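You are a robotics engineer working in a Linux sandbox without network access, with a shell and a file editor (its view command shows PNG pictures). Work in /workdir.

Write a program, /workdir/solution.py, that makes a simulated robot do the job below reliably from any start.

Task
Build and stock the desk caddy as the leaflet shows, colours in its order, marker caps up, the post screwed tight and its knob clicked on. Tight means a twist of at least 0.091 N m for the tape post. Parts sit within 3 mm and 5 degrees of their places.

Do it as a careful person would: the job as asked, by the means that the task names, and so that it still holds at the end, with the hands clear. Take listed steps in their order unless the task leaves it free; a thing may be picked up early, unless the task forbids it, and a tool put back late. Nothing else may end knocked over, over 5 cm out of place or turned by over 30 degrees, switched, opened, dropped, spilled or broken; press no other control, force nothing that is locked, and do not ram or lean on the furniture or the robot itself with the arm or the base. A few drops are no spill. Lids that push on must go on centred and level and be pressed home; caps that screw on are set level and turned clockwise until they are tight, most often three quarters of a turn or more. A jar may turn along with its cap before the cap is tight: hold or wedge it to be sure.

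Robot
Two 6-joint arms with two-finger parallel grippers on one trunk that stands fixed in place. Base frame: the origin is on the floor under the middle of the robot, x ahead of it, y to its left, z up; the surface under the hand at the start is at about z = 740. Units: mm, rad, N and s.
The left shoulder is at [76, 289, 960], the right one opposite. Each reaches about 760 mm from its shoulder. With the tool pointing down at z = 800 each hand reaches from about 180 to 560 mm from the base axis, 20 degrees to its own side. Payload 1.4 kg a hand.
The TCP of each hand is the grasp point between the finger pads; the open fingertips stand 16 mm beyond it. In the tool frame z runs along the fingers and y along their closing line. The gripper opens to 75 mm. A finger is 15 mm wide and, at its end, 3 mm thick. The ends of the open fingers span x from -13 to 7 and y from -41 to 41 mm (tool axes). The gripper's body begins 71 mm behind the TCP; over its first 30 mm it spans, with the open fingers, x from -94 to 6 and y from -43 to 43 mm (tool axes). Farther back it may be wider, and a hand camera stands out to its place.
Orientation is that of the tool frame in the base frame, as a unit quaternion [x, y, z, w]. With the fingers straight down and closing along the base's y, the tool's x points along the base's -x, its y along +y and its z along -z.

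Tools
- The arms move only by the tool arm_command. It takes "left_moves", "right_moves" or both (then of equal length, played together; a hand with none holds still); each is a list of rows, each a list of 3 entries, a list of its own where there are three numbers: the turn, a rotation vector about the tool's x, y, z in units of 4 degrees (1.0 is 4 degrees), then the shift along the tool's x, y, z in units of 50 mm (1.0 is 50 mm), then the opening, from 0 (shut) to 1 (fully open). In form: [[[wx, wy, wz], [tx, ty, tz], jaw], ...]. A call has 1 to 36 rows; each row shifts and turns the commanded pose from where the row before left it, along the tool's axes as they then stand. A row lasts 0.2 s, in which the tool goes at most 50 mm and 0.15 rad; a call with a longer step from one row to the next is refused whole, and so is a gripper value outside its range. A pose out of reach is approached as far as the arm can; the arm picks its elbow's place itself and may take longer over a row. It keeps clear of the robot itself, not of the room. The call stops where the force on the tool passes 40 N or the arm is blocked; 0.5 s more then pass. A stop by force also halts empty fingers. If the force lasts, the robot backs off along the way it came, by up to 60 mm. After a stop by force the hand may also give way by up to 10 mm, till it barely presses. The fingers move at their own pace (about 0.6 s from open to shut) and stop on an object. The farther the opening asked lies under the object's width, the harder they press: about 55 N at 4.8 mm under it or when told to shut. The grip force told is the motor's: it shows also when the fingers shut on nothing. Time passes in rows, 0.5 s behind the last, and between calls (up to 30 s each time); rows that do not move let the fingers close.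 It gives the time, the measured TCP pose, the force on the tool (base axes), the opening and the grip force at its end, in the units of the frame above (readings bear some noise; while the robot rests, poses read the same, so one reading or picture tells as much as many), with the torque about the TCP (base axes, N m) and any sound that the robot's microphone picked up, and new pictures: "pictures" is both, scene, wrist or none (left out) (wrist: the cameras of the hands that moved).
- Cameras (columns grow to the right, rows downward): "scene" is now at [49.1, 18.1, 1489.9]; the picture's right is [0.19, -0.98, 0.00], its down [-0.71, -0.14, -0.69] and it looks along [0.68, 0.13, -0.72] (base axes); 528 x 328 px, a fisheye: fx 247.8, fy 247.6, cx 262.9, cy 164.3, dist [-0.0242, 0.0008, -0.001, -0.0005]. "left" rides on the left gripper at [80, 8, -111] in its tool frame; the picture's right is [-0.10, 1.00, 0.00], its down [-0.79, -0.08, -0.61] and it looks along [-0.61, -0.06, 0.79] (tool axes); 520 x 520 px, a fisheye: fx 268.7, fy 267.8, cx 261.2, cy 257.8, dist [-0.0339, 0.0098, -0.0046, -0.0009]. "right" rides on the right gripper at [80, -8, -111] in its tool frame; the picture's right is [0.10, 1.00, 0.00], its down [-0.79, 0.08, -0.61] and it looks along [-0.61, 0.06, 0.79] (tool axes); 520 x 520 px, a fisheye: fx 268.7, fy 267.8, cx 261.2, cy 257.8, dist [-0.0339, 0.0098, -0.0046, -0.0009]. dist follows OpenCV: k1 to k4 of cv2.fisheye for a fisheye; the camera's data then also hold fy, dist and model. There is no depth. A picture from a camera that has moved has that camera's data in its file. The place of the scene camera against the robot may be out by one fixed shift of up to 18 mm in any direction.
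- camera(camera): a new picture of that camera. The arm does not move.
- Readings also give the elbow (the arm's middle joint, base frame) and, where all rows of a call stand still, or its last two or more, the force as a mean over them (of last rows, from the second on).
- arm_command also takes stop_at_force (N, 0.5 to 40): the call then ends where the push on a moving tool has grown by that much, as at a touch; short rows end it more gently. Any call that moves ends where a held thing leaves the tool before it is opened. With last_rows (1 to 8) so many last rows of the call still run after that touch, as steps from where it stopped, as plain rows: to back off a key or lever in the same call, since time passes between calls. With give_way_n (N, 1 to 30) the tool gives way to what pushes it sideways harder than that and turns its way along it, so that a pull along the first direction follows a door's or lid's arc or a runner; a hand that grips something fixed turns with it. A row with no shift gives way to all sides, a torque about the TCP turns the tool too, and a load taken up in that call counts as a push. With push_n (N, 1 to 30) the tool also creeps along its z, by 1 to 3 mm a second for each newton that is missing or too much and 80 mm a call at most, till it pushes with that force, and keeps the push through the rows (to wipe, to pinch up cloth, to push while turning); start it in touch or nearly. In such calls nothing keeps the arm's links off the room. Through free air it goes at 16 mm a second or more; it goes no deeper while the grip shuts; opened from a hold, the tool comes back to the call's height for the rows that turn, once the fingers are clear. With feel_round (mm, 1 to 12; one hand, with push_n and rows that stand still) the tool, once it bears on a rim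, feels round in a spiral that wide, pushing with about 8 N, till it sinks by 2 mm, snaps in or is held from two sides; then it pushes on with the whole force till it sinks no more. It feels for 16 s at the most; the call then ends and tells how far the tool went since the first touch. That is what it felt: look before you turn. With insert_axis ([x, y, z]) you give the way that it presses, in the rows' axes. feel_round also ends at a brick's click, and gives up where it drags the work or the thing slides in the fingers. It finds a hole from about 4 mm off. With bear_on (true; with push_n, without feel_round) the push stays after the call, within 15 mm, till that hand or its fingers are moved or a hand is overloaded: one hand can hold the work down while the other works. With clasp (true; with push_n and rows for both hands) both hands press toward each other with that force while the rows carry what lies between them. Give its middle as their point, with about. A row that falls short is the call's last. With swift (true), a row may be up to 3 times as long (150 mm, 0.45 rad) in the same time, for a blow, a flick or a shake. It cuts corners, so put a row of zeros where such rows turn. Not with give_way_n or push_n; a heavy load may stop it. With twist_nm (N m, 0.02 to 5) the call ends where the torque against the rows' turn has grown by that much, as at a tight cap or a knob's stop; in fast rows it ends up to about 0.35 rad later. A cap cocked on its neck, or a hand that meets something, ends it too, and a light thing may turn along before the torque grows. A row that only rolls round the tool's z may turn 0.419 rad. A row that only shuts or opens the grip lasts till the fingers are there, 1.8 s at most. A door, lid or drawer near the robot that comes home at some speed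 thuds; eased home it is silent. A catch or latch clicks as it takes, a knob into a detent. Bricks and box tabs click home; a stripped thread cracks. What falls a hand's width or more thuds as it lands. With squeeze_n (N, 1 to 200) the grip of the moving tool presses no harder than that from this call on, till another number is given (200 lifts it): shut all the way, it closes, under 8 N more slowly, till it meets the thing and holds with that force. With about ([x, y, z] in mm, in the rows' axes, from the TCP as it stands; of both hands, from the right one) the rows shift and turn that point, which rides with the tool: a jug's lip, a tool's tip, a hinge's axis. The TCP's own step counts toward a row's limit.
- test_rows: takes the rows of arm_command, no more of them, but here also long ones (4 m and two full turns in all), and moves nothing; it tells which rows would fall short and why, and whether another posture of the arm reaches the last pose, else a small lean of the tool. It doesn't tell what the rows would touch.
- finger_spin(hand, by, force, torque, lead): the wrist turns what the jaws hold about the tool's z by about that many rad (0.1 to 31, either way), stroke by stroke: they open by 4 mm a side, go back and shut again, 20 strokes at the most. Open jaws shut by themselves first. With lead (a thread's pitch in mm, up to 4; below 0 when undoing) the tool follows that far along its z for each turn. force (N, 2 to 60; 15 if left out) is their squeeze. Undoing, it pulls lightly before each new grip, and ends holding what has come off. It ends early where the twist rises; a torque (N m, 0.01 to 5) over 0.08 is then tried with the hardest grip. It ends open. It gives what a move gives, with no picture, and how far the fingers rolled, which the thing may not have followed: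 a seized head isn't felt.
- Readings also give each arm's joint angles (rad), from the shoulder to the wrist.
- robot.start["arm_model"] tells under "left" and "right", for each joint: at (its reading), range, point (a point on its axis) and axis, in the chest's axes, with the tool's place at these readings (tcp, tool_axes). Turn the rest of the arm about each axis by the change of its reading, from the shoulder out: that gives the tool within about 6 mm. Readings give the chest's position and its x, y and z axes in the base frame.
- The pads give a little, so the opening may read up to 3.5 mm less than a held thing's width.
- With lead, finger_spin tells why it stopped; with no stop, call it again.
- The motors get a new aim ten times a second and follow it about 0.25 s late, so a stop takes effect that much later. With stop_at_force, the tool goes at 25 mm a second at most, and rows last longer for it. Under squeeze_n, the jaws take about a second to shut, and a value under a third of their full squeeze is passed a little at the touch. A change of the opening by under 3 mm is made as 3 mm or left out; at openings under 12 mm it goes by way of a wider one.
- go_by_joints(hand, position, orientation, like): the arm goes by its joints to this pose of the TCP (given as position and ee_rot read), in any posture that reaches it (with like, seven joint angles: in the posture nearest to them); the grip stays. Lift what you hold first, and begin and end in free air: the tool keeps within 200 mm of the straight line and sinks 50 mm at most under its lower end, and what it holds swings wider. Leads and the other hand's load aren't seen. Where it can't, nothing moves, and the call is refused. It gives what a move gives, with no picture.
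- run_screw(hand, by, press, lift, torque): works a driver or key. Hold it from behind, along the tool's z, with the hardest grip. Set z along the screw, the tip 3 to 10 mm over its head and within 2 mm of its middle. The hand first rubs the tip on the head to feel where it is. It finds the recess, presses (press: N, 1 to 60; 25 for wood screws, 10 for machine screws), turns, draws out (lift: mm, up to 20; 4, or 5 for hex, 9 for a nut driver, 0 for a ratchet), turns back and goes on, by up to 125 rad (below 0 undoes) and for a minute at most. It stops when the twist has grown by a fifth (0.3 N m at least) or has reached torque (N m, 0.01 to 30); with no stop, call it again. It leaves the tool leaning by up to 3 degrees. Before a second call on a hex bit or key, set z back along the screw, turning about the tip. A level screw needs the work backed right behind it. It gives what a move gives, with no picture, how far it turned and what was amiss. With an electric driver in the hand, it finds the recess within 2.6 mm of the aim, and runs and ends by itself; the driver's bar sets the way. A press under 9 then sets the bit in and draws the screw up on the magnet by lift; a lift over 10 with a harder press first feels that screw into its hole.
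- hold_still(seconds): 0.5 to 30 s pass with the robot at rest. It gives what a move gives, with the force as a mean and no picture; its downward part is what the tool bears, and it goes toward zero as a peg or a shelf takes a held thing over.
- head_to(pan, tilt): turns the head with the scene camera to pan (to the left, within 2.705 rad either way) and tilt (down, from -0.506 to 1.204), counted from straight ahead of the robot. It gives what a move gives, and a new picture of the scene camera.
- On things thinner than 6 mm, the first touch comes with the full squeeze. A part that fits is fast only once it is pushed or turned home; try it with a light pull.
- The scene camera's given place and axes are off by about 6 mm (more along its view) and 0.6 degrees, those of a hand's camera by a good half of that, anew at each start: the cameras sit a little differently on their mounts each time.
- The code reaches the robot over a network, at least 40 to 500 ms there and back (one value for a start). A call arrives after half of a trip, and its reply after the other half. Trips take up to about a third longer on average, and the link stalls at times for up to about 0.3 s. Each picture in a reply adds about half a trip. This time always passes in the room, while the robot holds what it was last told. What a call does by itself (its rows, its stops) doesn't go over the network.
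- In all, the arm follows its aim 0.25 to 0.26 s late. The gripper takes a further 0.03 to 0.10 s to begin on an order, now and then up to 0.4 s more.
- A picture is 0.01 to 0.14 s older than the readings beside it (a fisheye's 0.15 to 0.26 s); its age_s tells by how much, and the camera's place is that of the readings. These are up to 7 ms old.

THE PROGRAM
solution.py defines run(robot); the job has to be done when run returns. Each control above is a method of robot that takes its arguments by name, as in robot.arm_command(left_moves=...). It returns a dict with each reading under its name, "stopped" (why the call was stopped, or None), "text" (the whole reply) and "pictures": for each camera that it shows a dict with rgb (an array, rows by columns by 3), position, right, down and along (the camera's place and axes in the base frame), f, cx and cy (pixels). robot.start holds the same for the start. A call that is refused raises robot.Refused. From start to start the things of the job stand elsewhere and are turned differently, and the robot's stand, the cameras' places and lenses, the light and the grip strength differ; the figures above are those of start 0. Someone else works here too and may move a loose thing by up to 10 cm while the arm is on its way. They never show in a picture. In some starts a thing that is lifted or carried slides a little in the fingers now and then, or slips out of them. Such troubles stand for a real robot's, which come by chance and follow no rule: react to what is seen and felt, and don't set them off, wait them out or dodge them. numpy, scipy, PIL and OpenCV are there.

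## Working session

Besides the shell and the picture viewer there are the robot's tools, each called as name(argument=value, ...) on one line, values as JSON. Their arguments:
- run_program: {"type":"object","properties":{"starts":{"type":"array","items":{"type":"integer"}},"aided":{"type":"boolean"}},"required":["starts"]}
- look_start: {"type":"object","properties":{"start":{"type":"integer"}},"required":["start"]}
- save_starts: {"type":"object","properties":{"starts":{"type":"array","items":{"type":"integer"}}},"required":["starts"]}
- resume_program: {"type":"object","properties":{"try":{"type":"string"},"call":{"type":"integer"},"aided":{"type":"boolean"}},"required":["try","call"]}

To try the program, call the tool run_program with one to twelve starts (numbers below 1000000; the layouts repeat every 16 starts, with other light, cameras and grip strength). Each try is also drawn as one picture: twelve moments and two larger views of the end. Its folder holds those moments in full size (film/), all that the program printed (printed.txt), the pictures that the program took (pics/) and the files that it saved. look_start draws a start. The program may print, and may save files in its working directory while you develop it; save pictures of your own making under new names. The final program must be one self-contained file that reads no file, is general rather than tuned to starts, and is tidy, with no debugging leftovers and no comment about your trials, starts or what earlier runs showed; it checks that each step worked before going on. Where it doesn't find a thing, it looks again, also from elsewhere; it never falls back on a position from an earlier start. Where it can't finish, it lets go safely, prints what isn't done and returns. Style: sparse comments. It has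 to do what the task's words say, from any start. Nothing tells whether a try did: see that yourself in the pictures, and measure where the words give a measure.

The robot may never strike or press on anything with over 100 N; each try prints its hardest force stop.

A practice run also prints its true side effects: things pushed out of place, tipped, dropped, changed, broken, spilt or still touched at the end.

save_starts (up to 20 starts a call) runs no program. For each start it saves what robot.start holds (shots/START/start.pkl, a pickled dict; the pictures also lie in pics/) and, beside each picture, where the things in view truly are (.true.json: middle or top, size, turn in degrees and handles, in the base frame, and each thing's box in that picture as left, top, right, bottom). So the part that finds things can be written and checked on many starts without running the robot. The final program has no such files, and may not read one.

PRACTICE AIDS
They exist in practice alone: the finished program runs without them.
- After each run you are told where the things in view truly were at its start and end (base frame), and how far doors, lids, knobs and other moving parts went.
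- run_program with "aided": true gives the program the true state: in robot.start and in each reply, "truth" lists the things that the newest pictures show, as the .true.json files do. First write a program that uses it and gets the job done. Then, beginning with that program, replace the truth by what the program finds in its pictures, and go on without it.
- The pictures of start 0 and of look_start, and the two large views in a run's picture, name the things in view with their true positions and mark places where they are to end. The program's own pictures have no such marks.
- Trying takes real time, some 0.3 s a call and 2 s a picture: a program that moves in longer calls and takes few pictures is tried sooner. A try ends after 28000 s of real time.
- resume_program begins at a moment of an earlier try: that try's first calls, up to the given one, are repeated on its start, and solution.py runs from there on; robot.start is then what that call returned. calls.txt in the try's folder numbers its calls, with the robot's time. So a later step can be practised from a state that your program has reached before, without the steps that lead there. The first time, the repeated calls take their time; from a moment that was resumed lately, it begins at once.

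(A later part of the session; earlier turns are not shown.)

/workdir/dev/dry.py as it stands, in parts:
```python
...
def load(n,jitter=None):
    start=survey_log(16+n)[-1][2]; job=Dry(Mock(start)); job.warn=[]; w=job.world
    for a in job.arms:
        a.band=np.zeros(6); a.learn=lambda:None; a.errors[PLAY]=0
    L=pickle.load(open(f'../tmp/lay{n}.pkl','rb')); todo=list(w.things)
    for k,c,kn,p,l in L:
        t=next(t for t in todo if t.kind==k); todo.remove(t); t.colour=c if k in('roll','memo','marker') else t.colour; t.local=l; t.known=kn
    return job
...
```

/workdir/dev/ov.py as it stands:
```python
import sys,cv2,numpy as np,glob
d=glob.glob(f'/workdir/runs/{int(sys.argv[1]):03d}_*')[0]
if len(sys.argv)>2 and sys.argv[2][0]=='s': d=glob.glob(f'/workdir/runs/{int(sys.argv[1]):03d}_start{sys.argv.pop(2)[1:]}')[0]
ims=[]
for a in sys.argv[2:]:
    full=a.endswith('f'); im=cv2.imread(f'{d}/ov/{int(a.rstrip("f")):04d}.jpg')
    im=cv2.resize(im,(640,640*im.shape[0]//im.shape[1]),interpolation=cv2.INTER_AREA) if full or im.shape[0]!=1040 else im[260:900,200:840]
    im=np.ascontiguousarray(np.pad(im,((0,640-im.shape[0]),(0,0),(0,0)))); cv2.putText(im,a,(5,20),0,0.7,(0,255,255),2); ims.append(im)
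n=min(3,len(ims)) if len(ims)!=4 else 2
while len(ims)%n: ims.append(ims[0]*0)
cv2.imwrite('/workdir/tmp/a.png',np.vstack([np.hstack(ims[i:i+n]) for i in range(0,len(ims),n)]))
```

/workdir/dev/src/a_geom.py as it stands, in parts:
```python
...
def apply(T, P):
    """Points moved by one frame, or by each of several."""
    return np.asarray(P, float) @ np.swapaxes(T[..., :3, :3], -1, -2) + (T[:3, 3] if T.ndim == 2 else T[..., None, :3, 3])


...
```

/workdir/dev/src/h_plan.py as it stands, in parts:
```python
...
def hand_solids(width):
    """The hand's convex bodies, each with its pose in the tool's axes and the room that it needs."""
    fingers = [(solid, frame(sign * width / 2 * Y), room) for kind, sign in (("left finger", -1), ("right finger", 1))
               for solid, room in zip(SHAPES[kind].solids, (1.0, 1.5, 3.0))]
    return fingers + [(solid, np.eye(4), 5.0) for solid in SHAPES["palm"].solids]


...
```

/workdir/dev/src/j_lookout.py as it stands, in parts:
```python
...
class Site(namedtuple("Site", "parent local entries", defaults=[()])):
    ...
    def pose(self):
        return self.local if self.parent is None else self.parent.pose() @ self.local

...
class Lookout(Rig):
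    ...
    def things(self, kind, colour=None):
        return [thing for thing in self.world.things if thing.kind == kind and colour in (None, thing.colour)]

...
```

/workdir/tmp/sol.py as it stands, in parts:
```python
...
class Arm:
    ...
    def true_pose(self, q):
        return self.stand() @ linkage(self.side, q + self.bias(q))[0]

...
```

View /workdir/tmp/a.png

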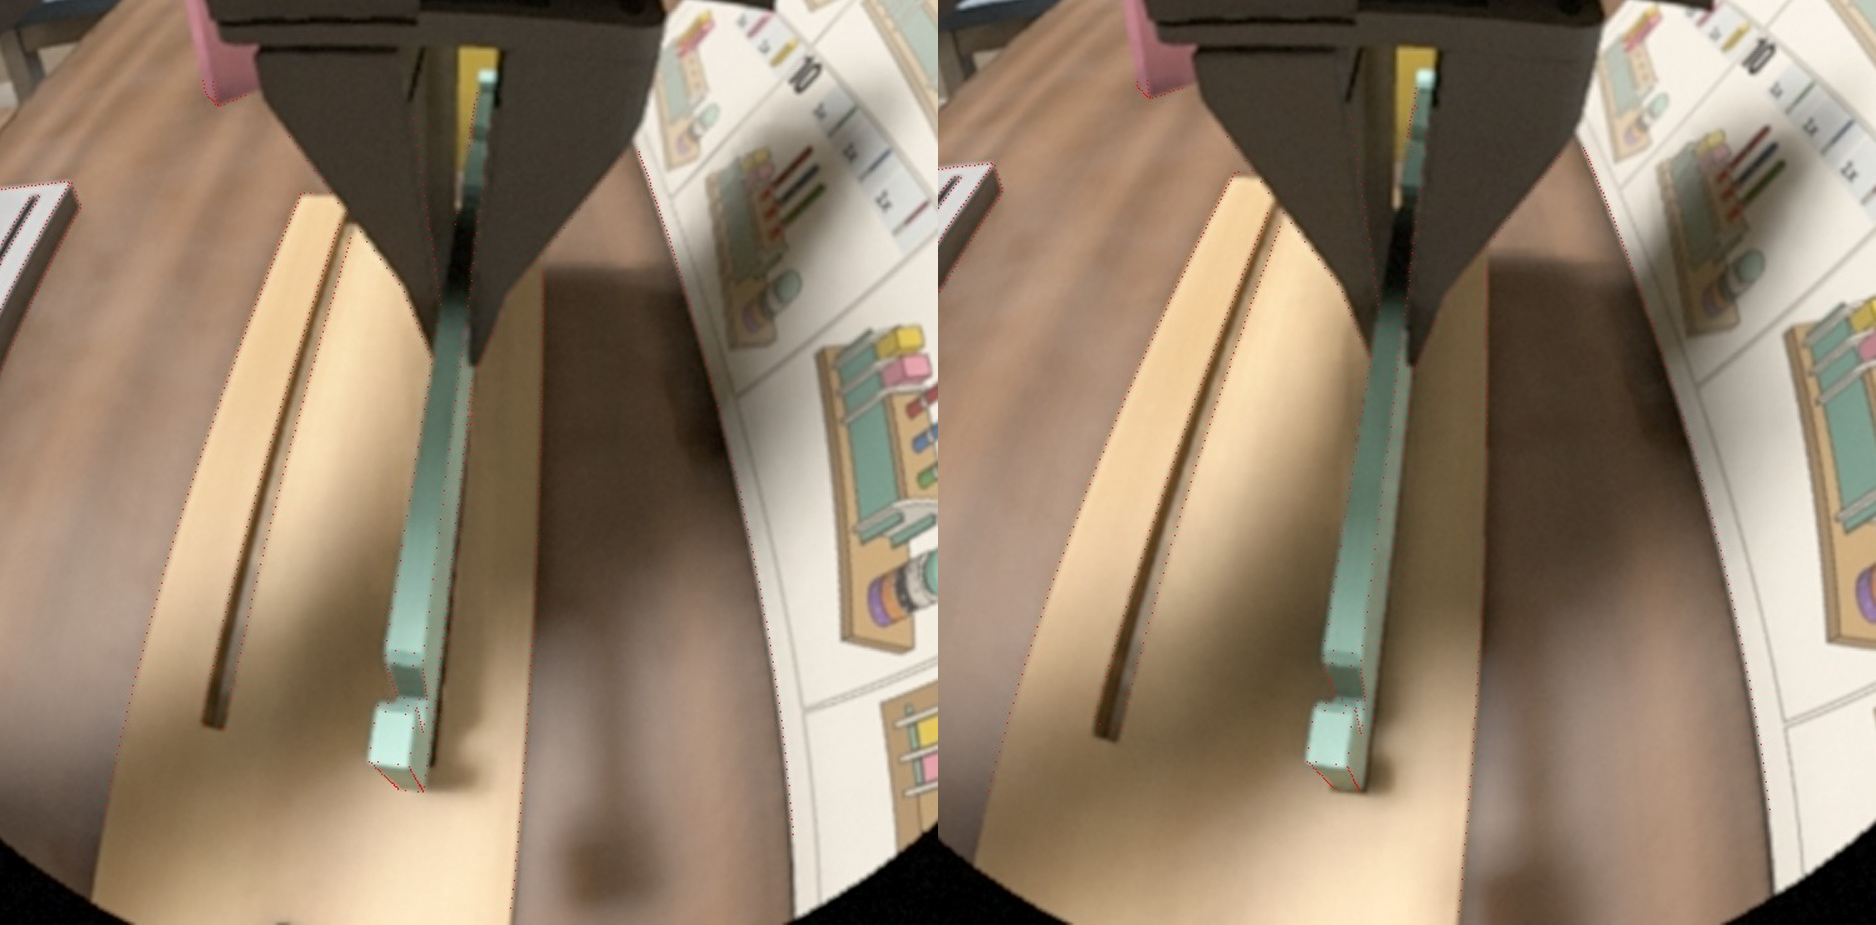

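```bash
cd /workdir/runs; for d in 03[4-7]_*; do echo -n "${d/_start/:} "; awk '/checkpoint 2$/{exit} /entry 6.00/{gsub(/[()]/,""); e=$6} /level/{gsub(/[()]/,""); l=$5} /  seen/{gsub(/[()]/,""); printf "[%s %s %s] ", e,l,$5}' $d/log.txt; echo; done; sed -n '/^\[19[0-9]\]/,/^\[232\]/p' 037_start40/log.txt | cut -c1-140 | grep -v sight | head -40
```

```text
034:1 [-1.5 -2.4 -0.1] [0.1 -0.2 -1.5] 
034:3 [-1.8 -2.1 -1.5] [-1.2 -1.3 -0.5] 
035:10 [0.5 0.6 -0.3] [2.0 5.2 3.9] [-0.4 1.6 0.5] 
035:11 [-0.6 -0.5 -0.2] [0.2 -2.1 -0.7] 
035:13 [-0.9 -3.2 -1.2] [-0.6 -1.1 -0.8] 
035:4 [-0.6 -1.1 -0.8] [-0.6 -0.8 0.2] 
035:5 [-2.0 -2.9 -0.9] [0.0 -0.4 -0.4] 
035:7 [2.9 4.7 5.7] [-3.4 -2.1 -0.2] 
035:8 [-1.2 -1.4 -0.8] 
035:9 [-0.7 -1.6 -1.5] [-0.3 -0.7 -1.0] 
036:108 [-1.8 -2.2 -1.2] [0.7 -0.2 0.2] 
036:11 [-0.7 -1.0 -1.2] [-0.2 -0.4 1.0] 
036:111 [-0.8 -1.8 -1.5] [-0.8 5.1 2.8] 
036:112 [-2.5 -2.1 -1.0] [-0.6 -0.5 -0.7] 
036:114 [2.9 2.3 0.8] [0.4 -0.5 -0.8] 
036:13 [-1.2 -1.4 -1.3] [2.0 3.9 3.8] [-1.8 1.4 0.5] 
036:4 [-1.0 -1.1 -1.4] [-0.3 -0.2 -0.1] 
036:7 [-1.2 -0.2 0.3] [-1.2 -0.6 0.7] 
037:34 
037:36 [-0.4 -0.3 -1.0] [-0.2 -0.2 -0.9] 
037:38 [-2.4 -1.7 -0.7] [0.4 -0.6 -0.6] 
037:39 [-0.4 -1.2 -0.2] [-3.6 -2.8 -4.0] [-3.2 0.8 0.6] 
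037:40 [1.6 4.5 3.4] [-4.4 -2.8 -4.1] [-5.1 -3.0 -4.0] [1.6 4.3 4.7] [-2.8 -2.9 -4.5] [0.7 -0.7 -0.5] [-2.4 -2.5 -3.1] 
037:43 [-2.2 -1.9 -0.8] [2.3 2.6 1.8] 
037:46 [-0.5 -1.9 -1.6] [-0.4 -0.9 -0.6] 
037:47 [-1.1 -1.8 -1.3] [-0.9 -0.9 -1.5] 
[190]   width 4.20 grip 52.80
[192]   held <e0.80 c0.50 s0.53 n113> width 4.20 (-1.1 -0.0 -0.9 -0.2 -0.3 0.0)
[195]   approach <e0.82 c0.50 s0.52 n111> (1.2 0.4 15.2 -0.7 -0.0 -0.1) grip (-1.6 0.0 -0.6 -0.2 0.4 -0.1)
[197]   approach <e0.76 c0.50 s0.51 n108> (0.4 -0.6 -1.8 -0.5 -0.0 0.0) grip (-1.9 0.0 -0.4 -0.1 0.6 -0.1)
[198]   ready (-0.4 -0.6 -2.3 -0.3 0.1 0.1)
[199]   entry 50.80 (0.7 1.4 44.5) (0.7 -0.1 2.4)
[201]   entry 25.60 (0.9 0.4 31.3) (0.8 -0.9 7.2)
[202]   entry 25.60 (0.7 0.0 30.8) (2.3 -0.6 8.5)
[203]   entry 25.60 (0.2 -0.9 31.1) (-2.2 1.1 7.3)
[204]   entry 25.60 (1.3 0.2 31.5) (-1.5 0.4 5.9)
[205]   entry 25.60 (1.5 0.3 31.0) (-2.3 1.8 8.2)
[206]   entry 25.60 (1.2 0.3 31.8) (-2.4 1.8 6.1)
[207]   entry 25.60 (1.9 1.0 31.5) (-1.8 0.9 7.2)
[208]   entry 25.60 (0.3 -1.0 31.2) (-2.7 1.3 6.2)
[209]   entry 25.60 (1.4 1.1 31.6) (-4.9 4.0 6.7)
[210]   entry 25.60 (1.0 1.0 31.5) (-7.0 4.1 6.8)
[211]   entry 25.60 (-0.4 -0.3 31.3) (0.1 0.3 8.4)
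[212]   entry 25.60 (1.3 1.8 31.6) (-1.4 1.2 6.5)
[213]   entry 25.60 (0.9 -0.6 31.1) (-2.7 2.2 6.1)
[214]   entry 25.60 (1.7 -0.0 31.7) (-4.4 2.6 6.5)
[214] TROUBLE the cross wall does not go in
[219]   approach <e0.80 c0.50 s0.51 n108> (-1.3 -1.6 13.4 0.2 0.3 -0.3) grip (-1.6 -0.1 -0.1 -0.1 0.4 0.0)
[221]   approach <e0.83 c0.50 s0.52 n111> (-0.2 -0.7 -0.4 -0.4 0.1 0.2) grip (-1.9 -0.1 0.1 -0.1 0.8 -0.0)
[222]   ready (-0.9 -1.4 -2.5 -0.4 0.2 0.0)
[223]   entry 50.80 (-0.3 -0.1 41.5) (0.8 -0.8 0.7)
[225]   entry 25.60 (0.3 0.4 30.5) (-2.5 1.6 6.9)
[226]   entry 25.60 (1.0 1.3 31.0) (2.5 -1.4 7.9)
[227]   entry 25.60 (0.3 -0.3 30.4) (2.6 -1.6 9.0)
[228]   entry 25.60 (1.3 1.7 30.9) (-2.6 0.3 6.5)
[229]   entry 25.60 (0.8 0.3 30.4) (-3.7 1.9 6.6)
[230]   entry 25.60 (0.3 -0.3 30.6) (-4.5 2.7 6.5)
[231]   entry 25.60 (2.0 1.2 30.8) (-3.1 1.9 6.7)
[232]   entry 25.60 (1.3 0.1 30.5) (-3.4 1.5 6.9)
```

```bash
cd /workdir/runs; grep -n -B6 -A3 "slipped" 035_start8/log.txt | cut -c1-330 | head -24; cd ../dev; cat slides.py | head -20; python slides.py 34 35 36 37 2>&1 | tail -20 | cut -c1-200; python ov.py 37 s38 155f 158f 161f 2>&1 | tail -1; ls ../runs/037_start38/ov | grep jpg | awk '$1>"0149" && $1<"0172"' | tr '\n' ' '; ls ../runs/037_start46/ov | grep jpg | awk '$1>"0492" && $1<"0512"' | tr '\n' ' '
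```

```text
17-[41]    settle (0.2 -0.7 -1.3)
18-[41]   at grasp (0.9 -0.2 1.2 -0.0 0.2 0.1)
19-[42]   width 4.00 grip 53.20
20-[44]   held <e0.87 c0.32 s0.50 n159> width 4.00 (-1.5 0.1 -0.5 0.2 -0.3 0.1)
21-[46] ODD {'stopped in row 14 (right hand)': 'the held thing left the tool; the commanded pose is now the measured one'}
22-[46] STOPPED stopped in row 14 (right hand): the held thing left the tool; the commanded pose is now the measured one
23:[46] TROUBLE the long wall has slipped out of the hand
24-[64] find again long wall (0.0) False
25-[93] find again long wall (0.2) (-0.7 0.0 0.7 262.3 -0.7 -0.0 -0.7 648.9 0.0 -1.0 0.0 742.5)
26-[93] plan long wall left 1.17 lean 10.00 (-7.2 0.0 50.7) None
import sys,re,glob,numpy as np
for f in sorted(sum((glob.glob(f'/workdir/runs/{int(r):03d}_*/log.txt') for r in sys.argv[1:]),[])):
    last=None; kind=''; out=[]
    for l in open(f):
        m=re.match(r'\[(\d+)\] plan (.*) (left|right)',l)
        if m: kind=m[2]
        v=re.findall(r'\(([-\d. ]+)\)',l)
        if '  held' in l: last=np.array(v[-1].split(),float); g=last; d=g
        elif 'approach' in l and last is not None:
            g=np.array(v[-1].split(),float); d=g-last; last=g
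        else:
            if 'entry' in l or 'TROUBLE' in l: last=None
            continue
        if np.linalg.norm(d[:3])>3.3 or np.linalg.norm(d[3:])>2.5: out.append(f'{l.split()[0]} {kind} {l.split()[1]} {d.round(1)}')
    print(f.split('/')[3],*out,sep='\n   ')
   [44] long wall held [-0.3 -0.1  3.3  0.  -2.2  0.2]
036_start13
   [71] long wall approach [ 1.1 -0.2  3.3 -0.1 -0.1  0.1]
   [523] purple roll held [-0.3 -0.1 -3.3  0.1  0.5 -0. ]
   [676] pink memo held [-2.8  0.1 -2.  -0.4 -1.   0.5]
036_start4
036_start7
037_start34
037_start36
037_start38
037_start39
   [69] long wall held [ 0.1  0.1  3.6 -0.1  0.4 -0.1]
   [485] plate held [ 7.9  0.5  3.   3.4 -1.6  0. ]
   [608] plate held [-3.9  0.1 -2.6  0.3  2.9 -0.1]
037_start40
   [639] purple roll held [ 3.9 -0.1  0.7 -0.2  0.9 -0. ]
037_start43
037_start46
   [195] plate held [ 1.9 -0.1  2.9  0.   0.3  0.1]
037_start47
AttributeError: 'NoneType' object has no attribute 'shape'
0153.jpg 0159.jpg 0164.jpg 0167.jpg 0170.jpg 0496.jpg 0499.jpg 0502.jpg 0507.jpg 0510.jpg 
```

```bash
cd /workdir/dev; export OMP_NUM_THREADS=1; cat > _t.py <<'EOT'
from lib import *
n,tag,job=pickle.load(open('/workdir/runs/037_start40/ck_0704.pkl','rb')); arm=job.arms[1]
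L=job.things('leaflet')[0]; print('leaflet',L.pose()[:3,3])
f=open('/workdir/runs/037_start40/stiff.pkl','rb')
while True:
    try: r=pickle.load(f)
    except EOFError: break
    if r[0] in(708,712,716,720,724) and r[2]==-1:
        T=arm.true_pose(r[4]); P=np.concatenate([apply(T@l,s.points) for s,l,_ in hand_solids(66)]); print(r[0],T[:3,3],'max x',P[P[:,0].argmax()],'max y',P[P[:,1].argmax()],'force',np.array(r[5]))
EOT
python _t.py; python - <<'EOT'
import cv2,numpy as np,glob
ims=[]
for r,c in(('037_start40',25),('037_start36',25),('037_start38',11)):
    f=min(glob.glob(f'/workdir/runs/{r}/ov/*.jpg'),key=lambda f:abs(int(f[-8:-4])-c)); ims.append(cv2.resize(cv2.imread(f),(640,640)))
cv2.imwrite('../tmp/a.png',np.hstack(ims))
EOT
sed -n '/^class Shape/,$p' src/a_geom.py | grep -n "def \|skin\|step" | head -30
```

```text
leaflet [535.3   31.09 741.59]
708 [ 715.24 -255.43 1237.88] max x [ 736.31 -288.91 1239.94] max y [ 643.63 -188.69 1316.24] force [-20.1   1.6  -5.8]
712 [ 709.52 -232.65 1208.15] max x [ 735.56 -262.41 1205.91] max y [ 637.97 -181.64 1297.6 ] force [-13.3   1.2  -3.9]
716 [ 715.29 -273.14 1227.5 ] max x [ 736.43 -306.63 1226.53] max y [ 648.14 -211.04 1313.26] force [-17.7   0.5  -4.5]
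720 [ 720.13 -318.49 1199.52] max x [ 736.55 -353.47 1206.43] max y [ 669.35 -247.9  1289.86] force [-19.2   0.   -4.3]
724 [ 718.99 -332.6  1246.24] max x [ 736.37 -297.68 1239.34] max y [ 635.12 -264.92 1325.4 ] force [-16.1   0.7  -3.4]
4:    def __init__(self):
10:    def line(self, a, b, n1, n2, step=2.5):
12:        n = max(1, int(norm(b - a) / step))
18:    def prism(self, outline, lo, hi, axes=(X, Y, Z), hole=False):
31:    def fill(self, points):
35:    def box(self, lo, hi):
38:    def circle(self, radius, z, up, x=0.0, hole=False):
44:    def lathe(self, profile, x=0.0):
56:    def cylinder(self, radius, lo, hi):
59:    def paint(self, P, normals):
63:    def silhouette(self, eye):
75:    def contour(self, eye):
80:    def upper_edges(self, up):
85:    def facing_spots(self, eye):
89:    def points(self):
93:    def skin(self):
94:        return np.concatenate([solid.skin(6.0) for solid in self.solids])
97:    def centre(self):
101:    def radius(self):
105:    def step(self):
```

View /workdir/tmp/a.png

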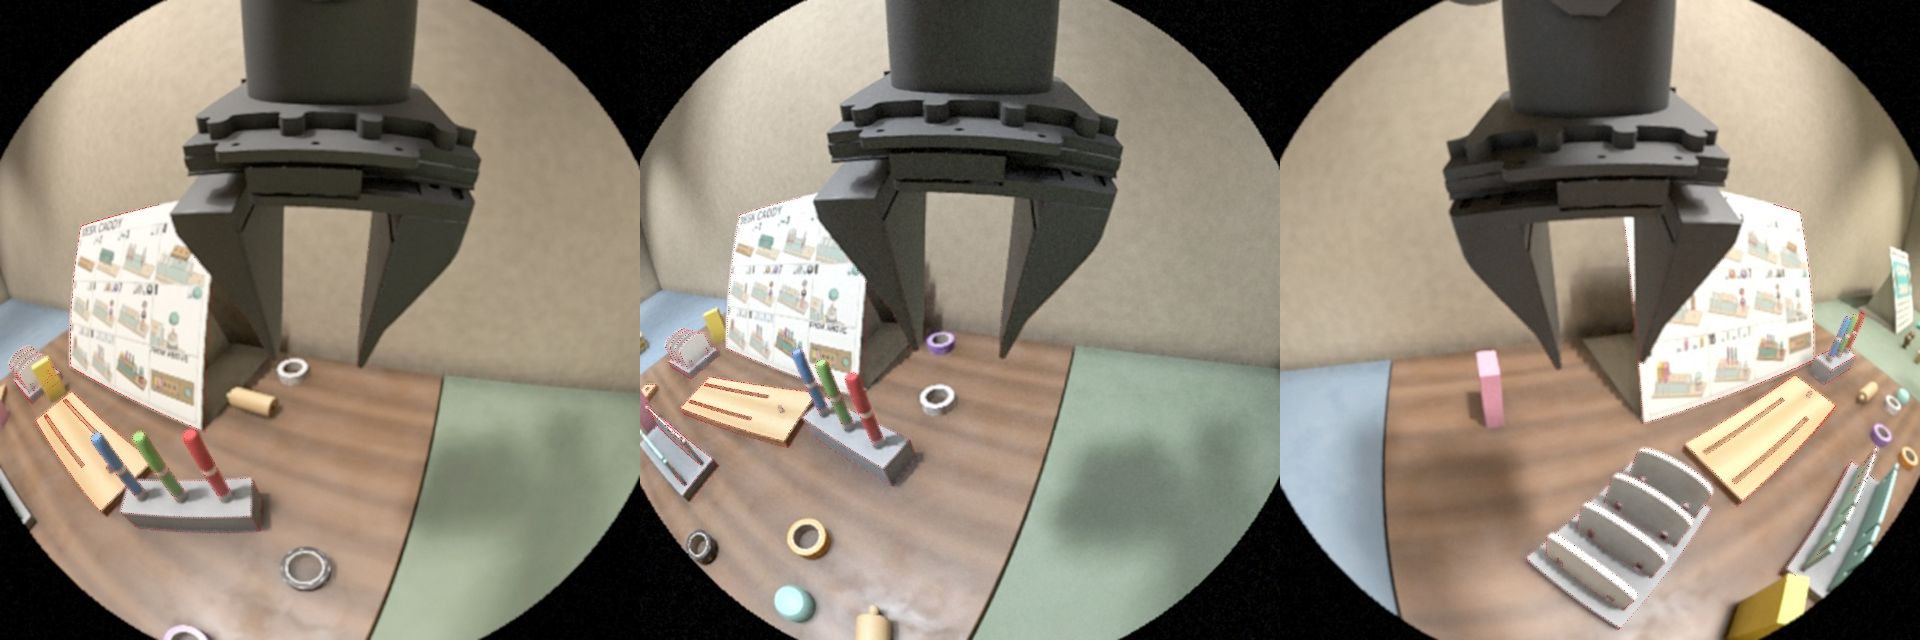

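```bash
cd /workdir/dev; export OMP_NUM_THREADS=1; grep -n "\.site\b" src/*.py | grep -v "step.site\|steps\[" | cut -c1-170; sed -n '/^class Solid/,/^class Shape/p' src/a_geom.py; sed -n '/def points/,$p' src/a_geom.py; cat dry.py dry16.sh
```

```text
src/e_world.py:20:        self.known, self.misses, self.match, self.site = local is not None, 0, None, None
src/j_lookout.py:71:                add(kind, colour, rack, frame(place), IN_RACK).site = Site(rack, frame(place), [entry])
src/j_lookout.py:193:                        thing.site = site
src/k_handler.py:17:        return 28 + (thing.site.top if thing.site and thing.parent is thing.site.parent else 0)
src/k_handler.py:259:        arm.held, thing.site = None, site
class Solid:
    """A convex body."""

    def __init__(self, points):
        hull = ConvexHull(points)
        self.points = np.asarray(points, float)[hull.vertices]
        self.facets = hull.points[hull.simplices]
        planes = np.unique(hull.equations.round(4), axis=0)
        self.normals, self.offsets = planes[:, :3], planes[:, 3]
        self.centre = (self.points.min(0) + self.points.max(0)) / 2
        self.radius = norm(self.points - self.centre).max()

    def distance(self, P):
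        """A lower bound of the distance of points, negative inside."""
        return (P @ self.normals.T + self.offsets).max(-1)

    def hides(self, eye, P, grow):
        a = self.normals @ eye + self.offsets - grow
        d = (P - eye) @ self.normals.T
        t = -a / np.where(np.abs(d) < 1e-9, 1e-9, d)
        enter = np.where(d < 0, t, 0).max(-1)
        leave = np.where(d >= 0, t, 1).min(-1)
        return enter < np.minimum(leave, 1)

    def skin(self, step):
        """Points all over the surface, about a step apart."""
        P = [self.points]
        for facet in self.facets:
            n = int(norm(facet - np.roll(facet, 1, 0)).max() / step * 2) + 1
            w = np.argwhere(np.add.outer(range(n + 1), range(n + 1)) <= n) / n
            P.append(facet[0] + w @ (facet[1:] - facet[0]))
        P = np.concatenate(P)
        first = np.unique(np.round(P / step), axis=0, return_index=True)[1]
        return P[np.union1d(first, np.arange(len(self.points)))]

    @cached_property
    def coat(self):
        return self.skin(9.0)


SUMMED = np.array([(1, 0, 0, 0), (0, 1, 0, 0), (0, 0, 1, 1)])


class Shape:
    def points(self):
        return np.concatenate([solid.points for solid in self.solids])

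    @cached_property
    def skin(self):
        return np.concatenate([solid.skin(6.0) for solid in self.solids])

    @cached_property
    def centre(self):
        return (self.points.min(0) + self.points.max(0)) / 2

    @cached_property
    def radius(self):
        return norm(self.points - self.centre).max()

    @cached_property
    def step(self):
        return np.clip(self.radius / 16, 3.5, 10)
from lib import *
import lib,traceback
lib.record=lambda *a:None
class Mock:
    class Refused(Exception): pass
    def __init__(s,start):
        s.start=start; s.T={n:read_pose(start,n) for n in('left','right')}; s.w={'left':75.,'right':75.}; s.grip=10; s.rows=0; s.calls=0; s.hits=[]
    def reply(s):
        r={'stopped':None,'heard':'snap'}; s.calls+=1
        for n in s.T:
            r[n+'_position']=s.T[n][:3,3]; r[n+'_ee_rot']=Rotation.from_matrix(s.T[n][:3,:3]).as_quat(); r[n+'_gripper_width']=s.w[n]
            r[n+'_force']=r[n+'_wrist_torque']=(0,0,0.6); r[n+'_grip_force']=0
        return r
    def go_by_joints(s,hand,position,orientation):
        s.T[hand]=frame(position,Rotation.from_quat(orientation).as_matrix()); return s.reply()
    def arm_command(s,**k):
        for n in s.T:
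            for w,t,j in k.get(n+'_moves',[]):
                s.T[n]=s.T[n]@frame(np.array(t)*50,rot(np.array(w)*4*DEG,1.0)); s.w[n]=j*75 if j else s.grip; s.rows+=1
        return s.reply()
class Dry(Job):
    def look(s,arm=None): pass
    def sight(s,*a,**k): pass
    def check_seat(s,*a): pass
    def watch_load(s,*a): pass
    def shut_on(s,arm,thing,grasp): s.robot.grip=grasp.width-1; super().shut_on(arm,thing,grasp)
    def follow(s,arm,qs,free=True,newtons=0):
        e=ease(arm,arm.true_pose(np.array(qs)))[0].min()
        if e<-0.16: note('UNREACH',e,traceback.extract_stack()[-3].name); s.warn.append('U%.2f'%e)
        return super().follow(arm,qs,free,0)
def load(n,jitter=None):
    start=survey_log(16+n)[-1][2]; job=Dry(Mock(start)); job.warn=[]; w=job.world
    for a in job.arms:
        a.band=np.zeros(6); a.learn=lambda:None; a.errors[PLAY]=0
    L=pickle.load(open(f'../tmp/lay{n}.pkl','rb')); todo=list(w.things)
    for k,c,kn,p,l in L:
        t=next(t for t in todo if t.kind==k); todo.remove(t); t.colour=c if k in('roll','memo','marker') else t.colour; t.local=l; t.known=kn
    return job
ORDER=dict(roll=("purple","orange","black","white"),memo=("yellow","pink"),marker=("red","blue","green"))
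lib.checkpoint=lambda *a:None
def run(n,verbose=False,shake=None):
    job=load(n); out=[]; t0=time.time(); LOG['f']=sys.stdout if verbose else None
    if shake: shake(job)
    plan=job.plan
    def logged(*a,**k):
        p=plan(*a,**k); out.append('%s%s%.1f/%d%s'%(p.thing.kind[:2],p.arm.name[0].upper(),p.score,np.degrees(np.arccos(-p.grasp.tool[2,2])),'*'*bool(p.stopover)+'H'*bool(p.takes))); return p
    job.plan=logged
    for arm in job.arms: job.step_aside(arm)
    job.steps=job.list_steps(ORDER)
    for i,step in enumerate(job.steps):
        try:
            job.take_step(i)
        except Trouble as e:
            out.append('!!%s!!'%str(e).replace('no hand can bring the','NO').replace("can't be had the right way",'LOOP')); t=next(t for t in job.things(step.kind,step.colour) if t not in job.placed.values())
            for a in job.arms:
                a.held=None; a.command=job.robot.T[a.name]=tool_pose(a.side,*ASIDE); a.read(job.robot.reply())
            t.put(job.base,step.site.local,np.zeros(6)); job.placed[i]=t
    try: job.check_caddy(); job.stand_clear()
    except Trouble as e: out.append('!!end %s'%e)
    print(n,'%.0fs'%(time.time()-t0),*[o for i,o in enumerate(out) if ('a' in sys.argv or o[0] in '!a' or '*' in o or float(o[3:].split('/')[0])<1.05) and '-3' not in o],*job.warn,flush=True)
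if __name__=='__main__':
    os.chdir('/workdir/dev')
    for n in sys.argv[1:]:
        if n.isdigit(): run(int(n),'v' in sys.argv)
export OMP_NUM_THREADS=1; cd /workdir/dev; (timeout 570 python dry.py $1 0 1 2 3 4 5 6 15 > ../tmp/o1 2>&1 &  timeout 570 python dry.py $1 7 8 9 10 11 12 13 14 > ../tmp/o2 2>&1; wait); cat ../tmp/o1 ../tmp/o2 | cut -c1-400
```

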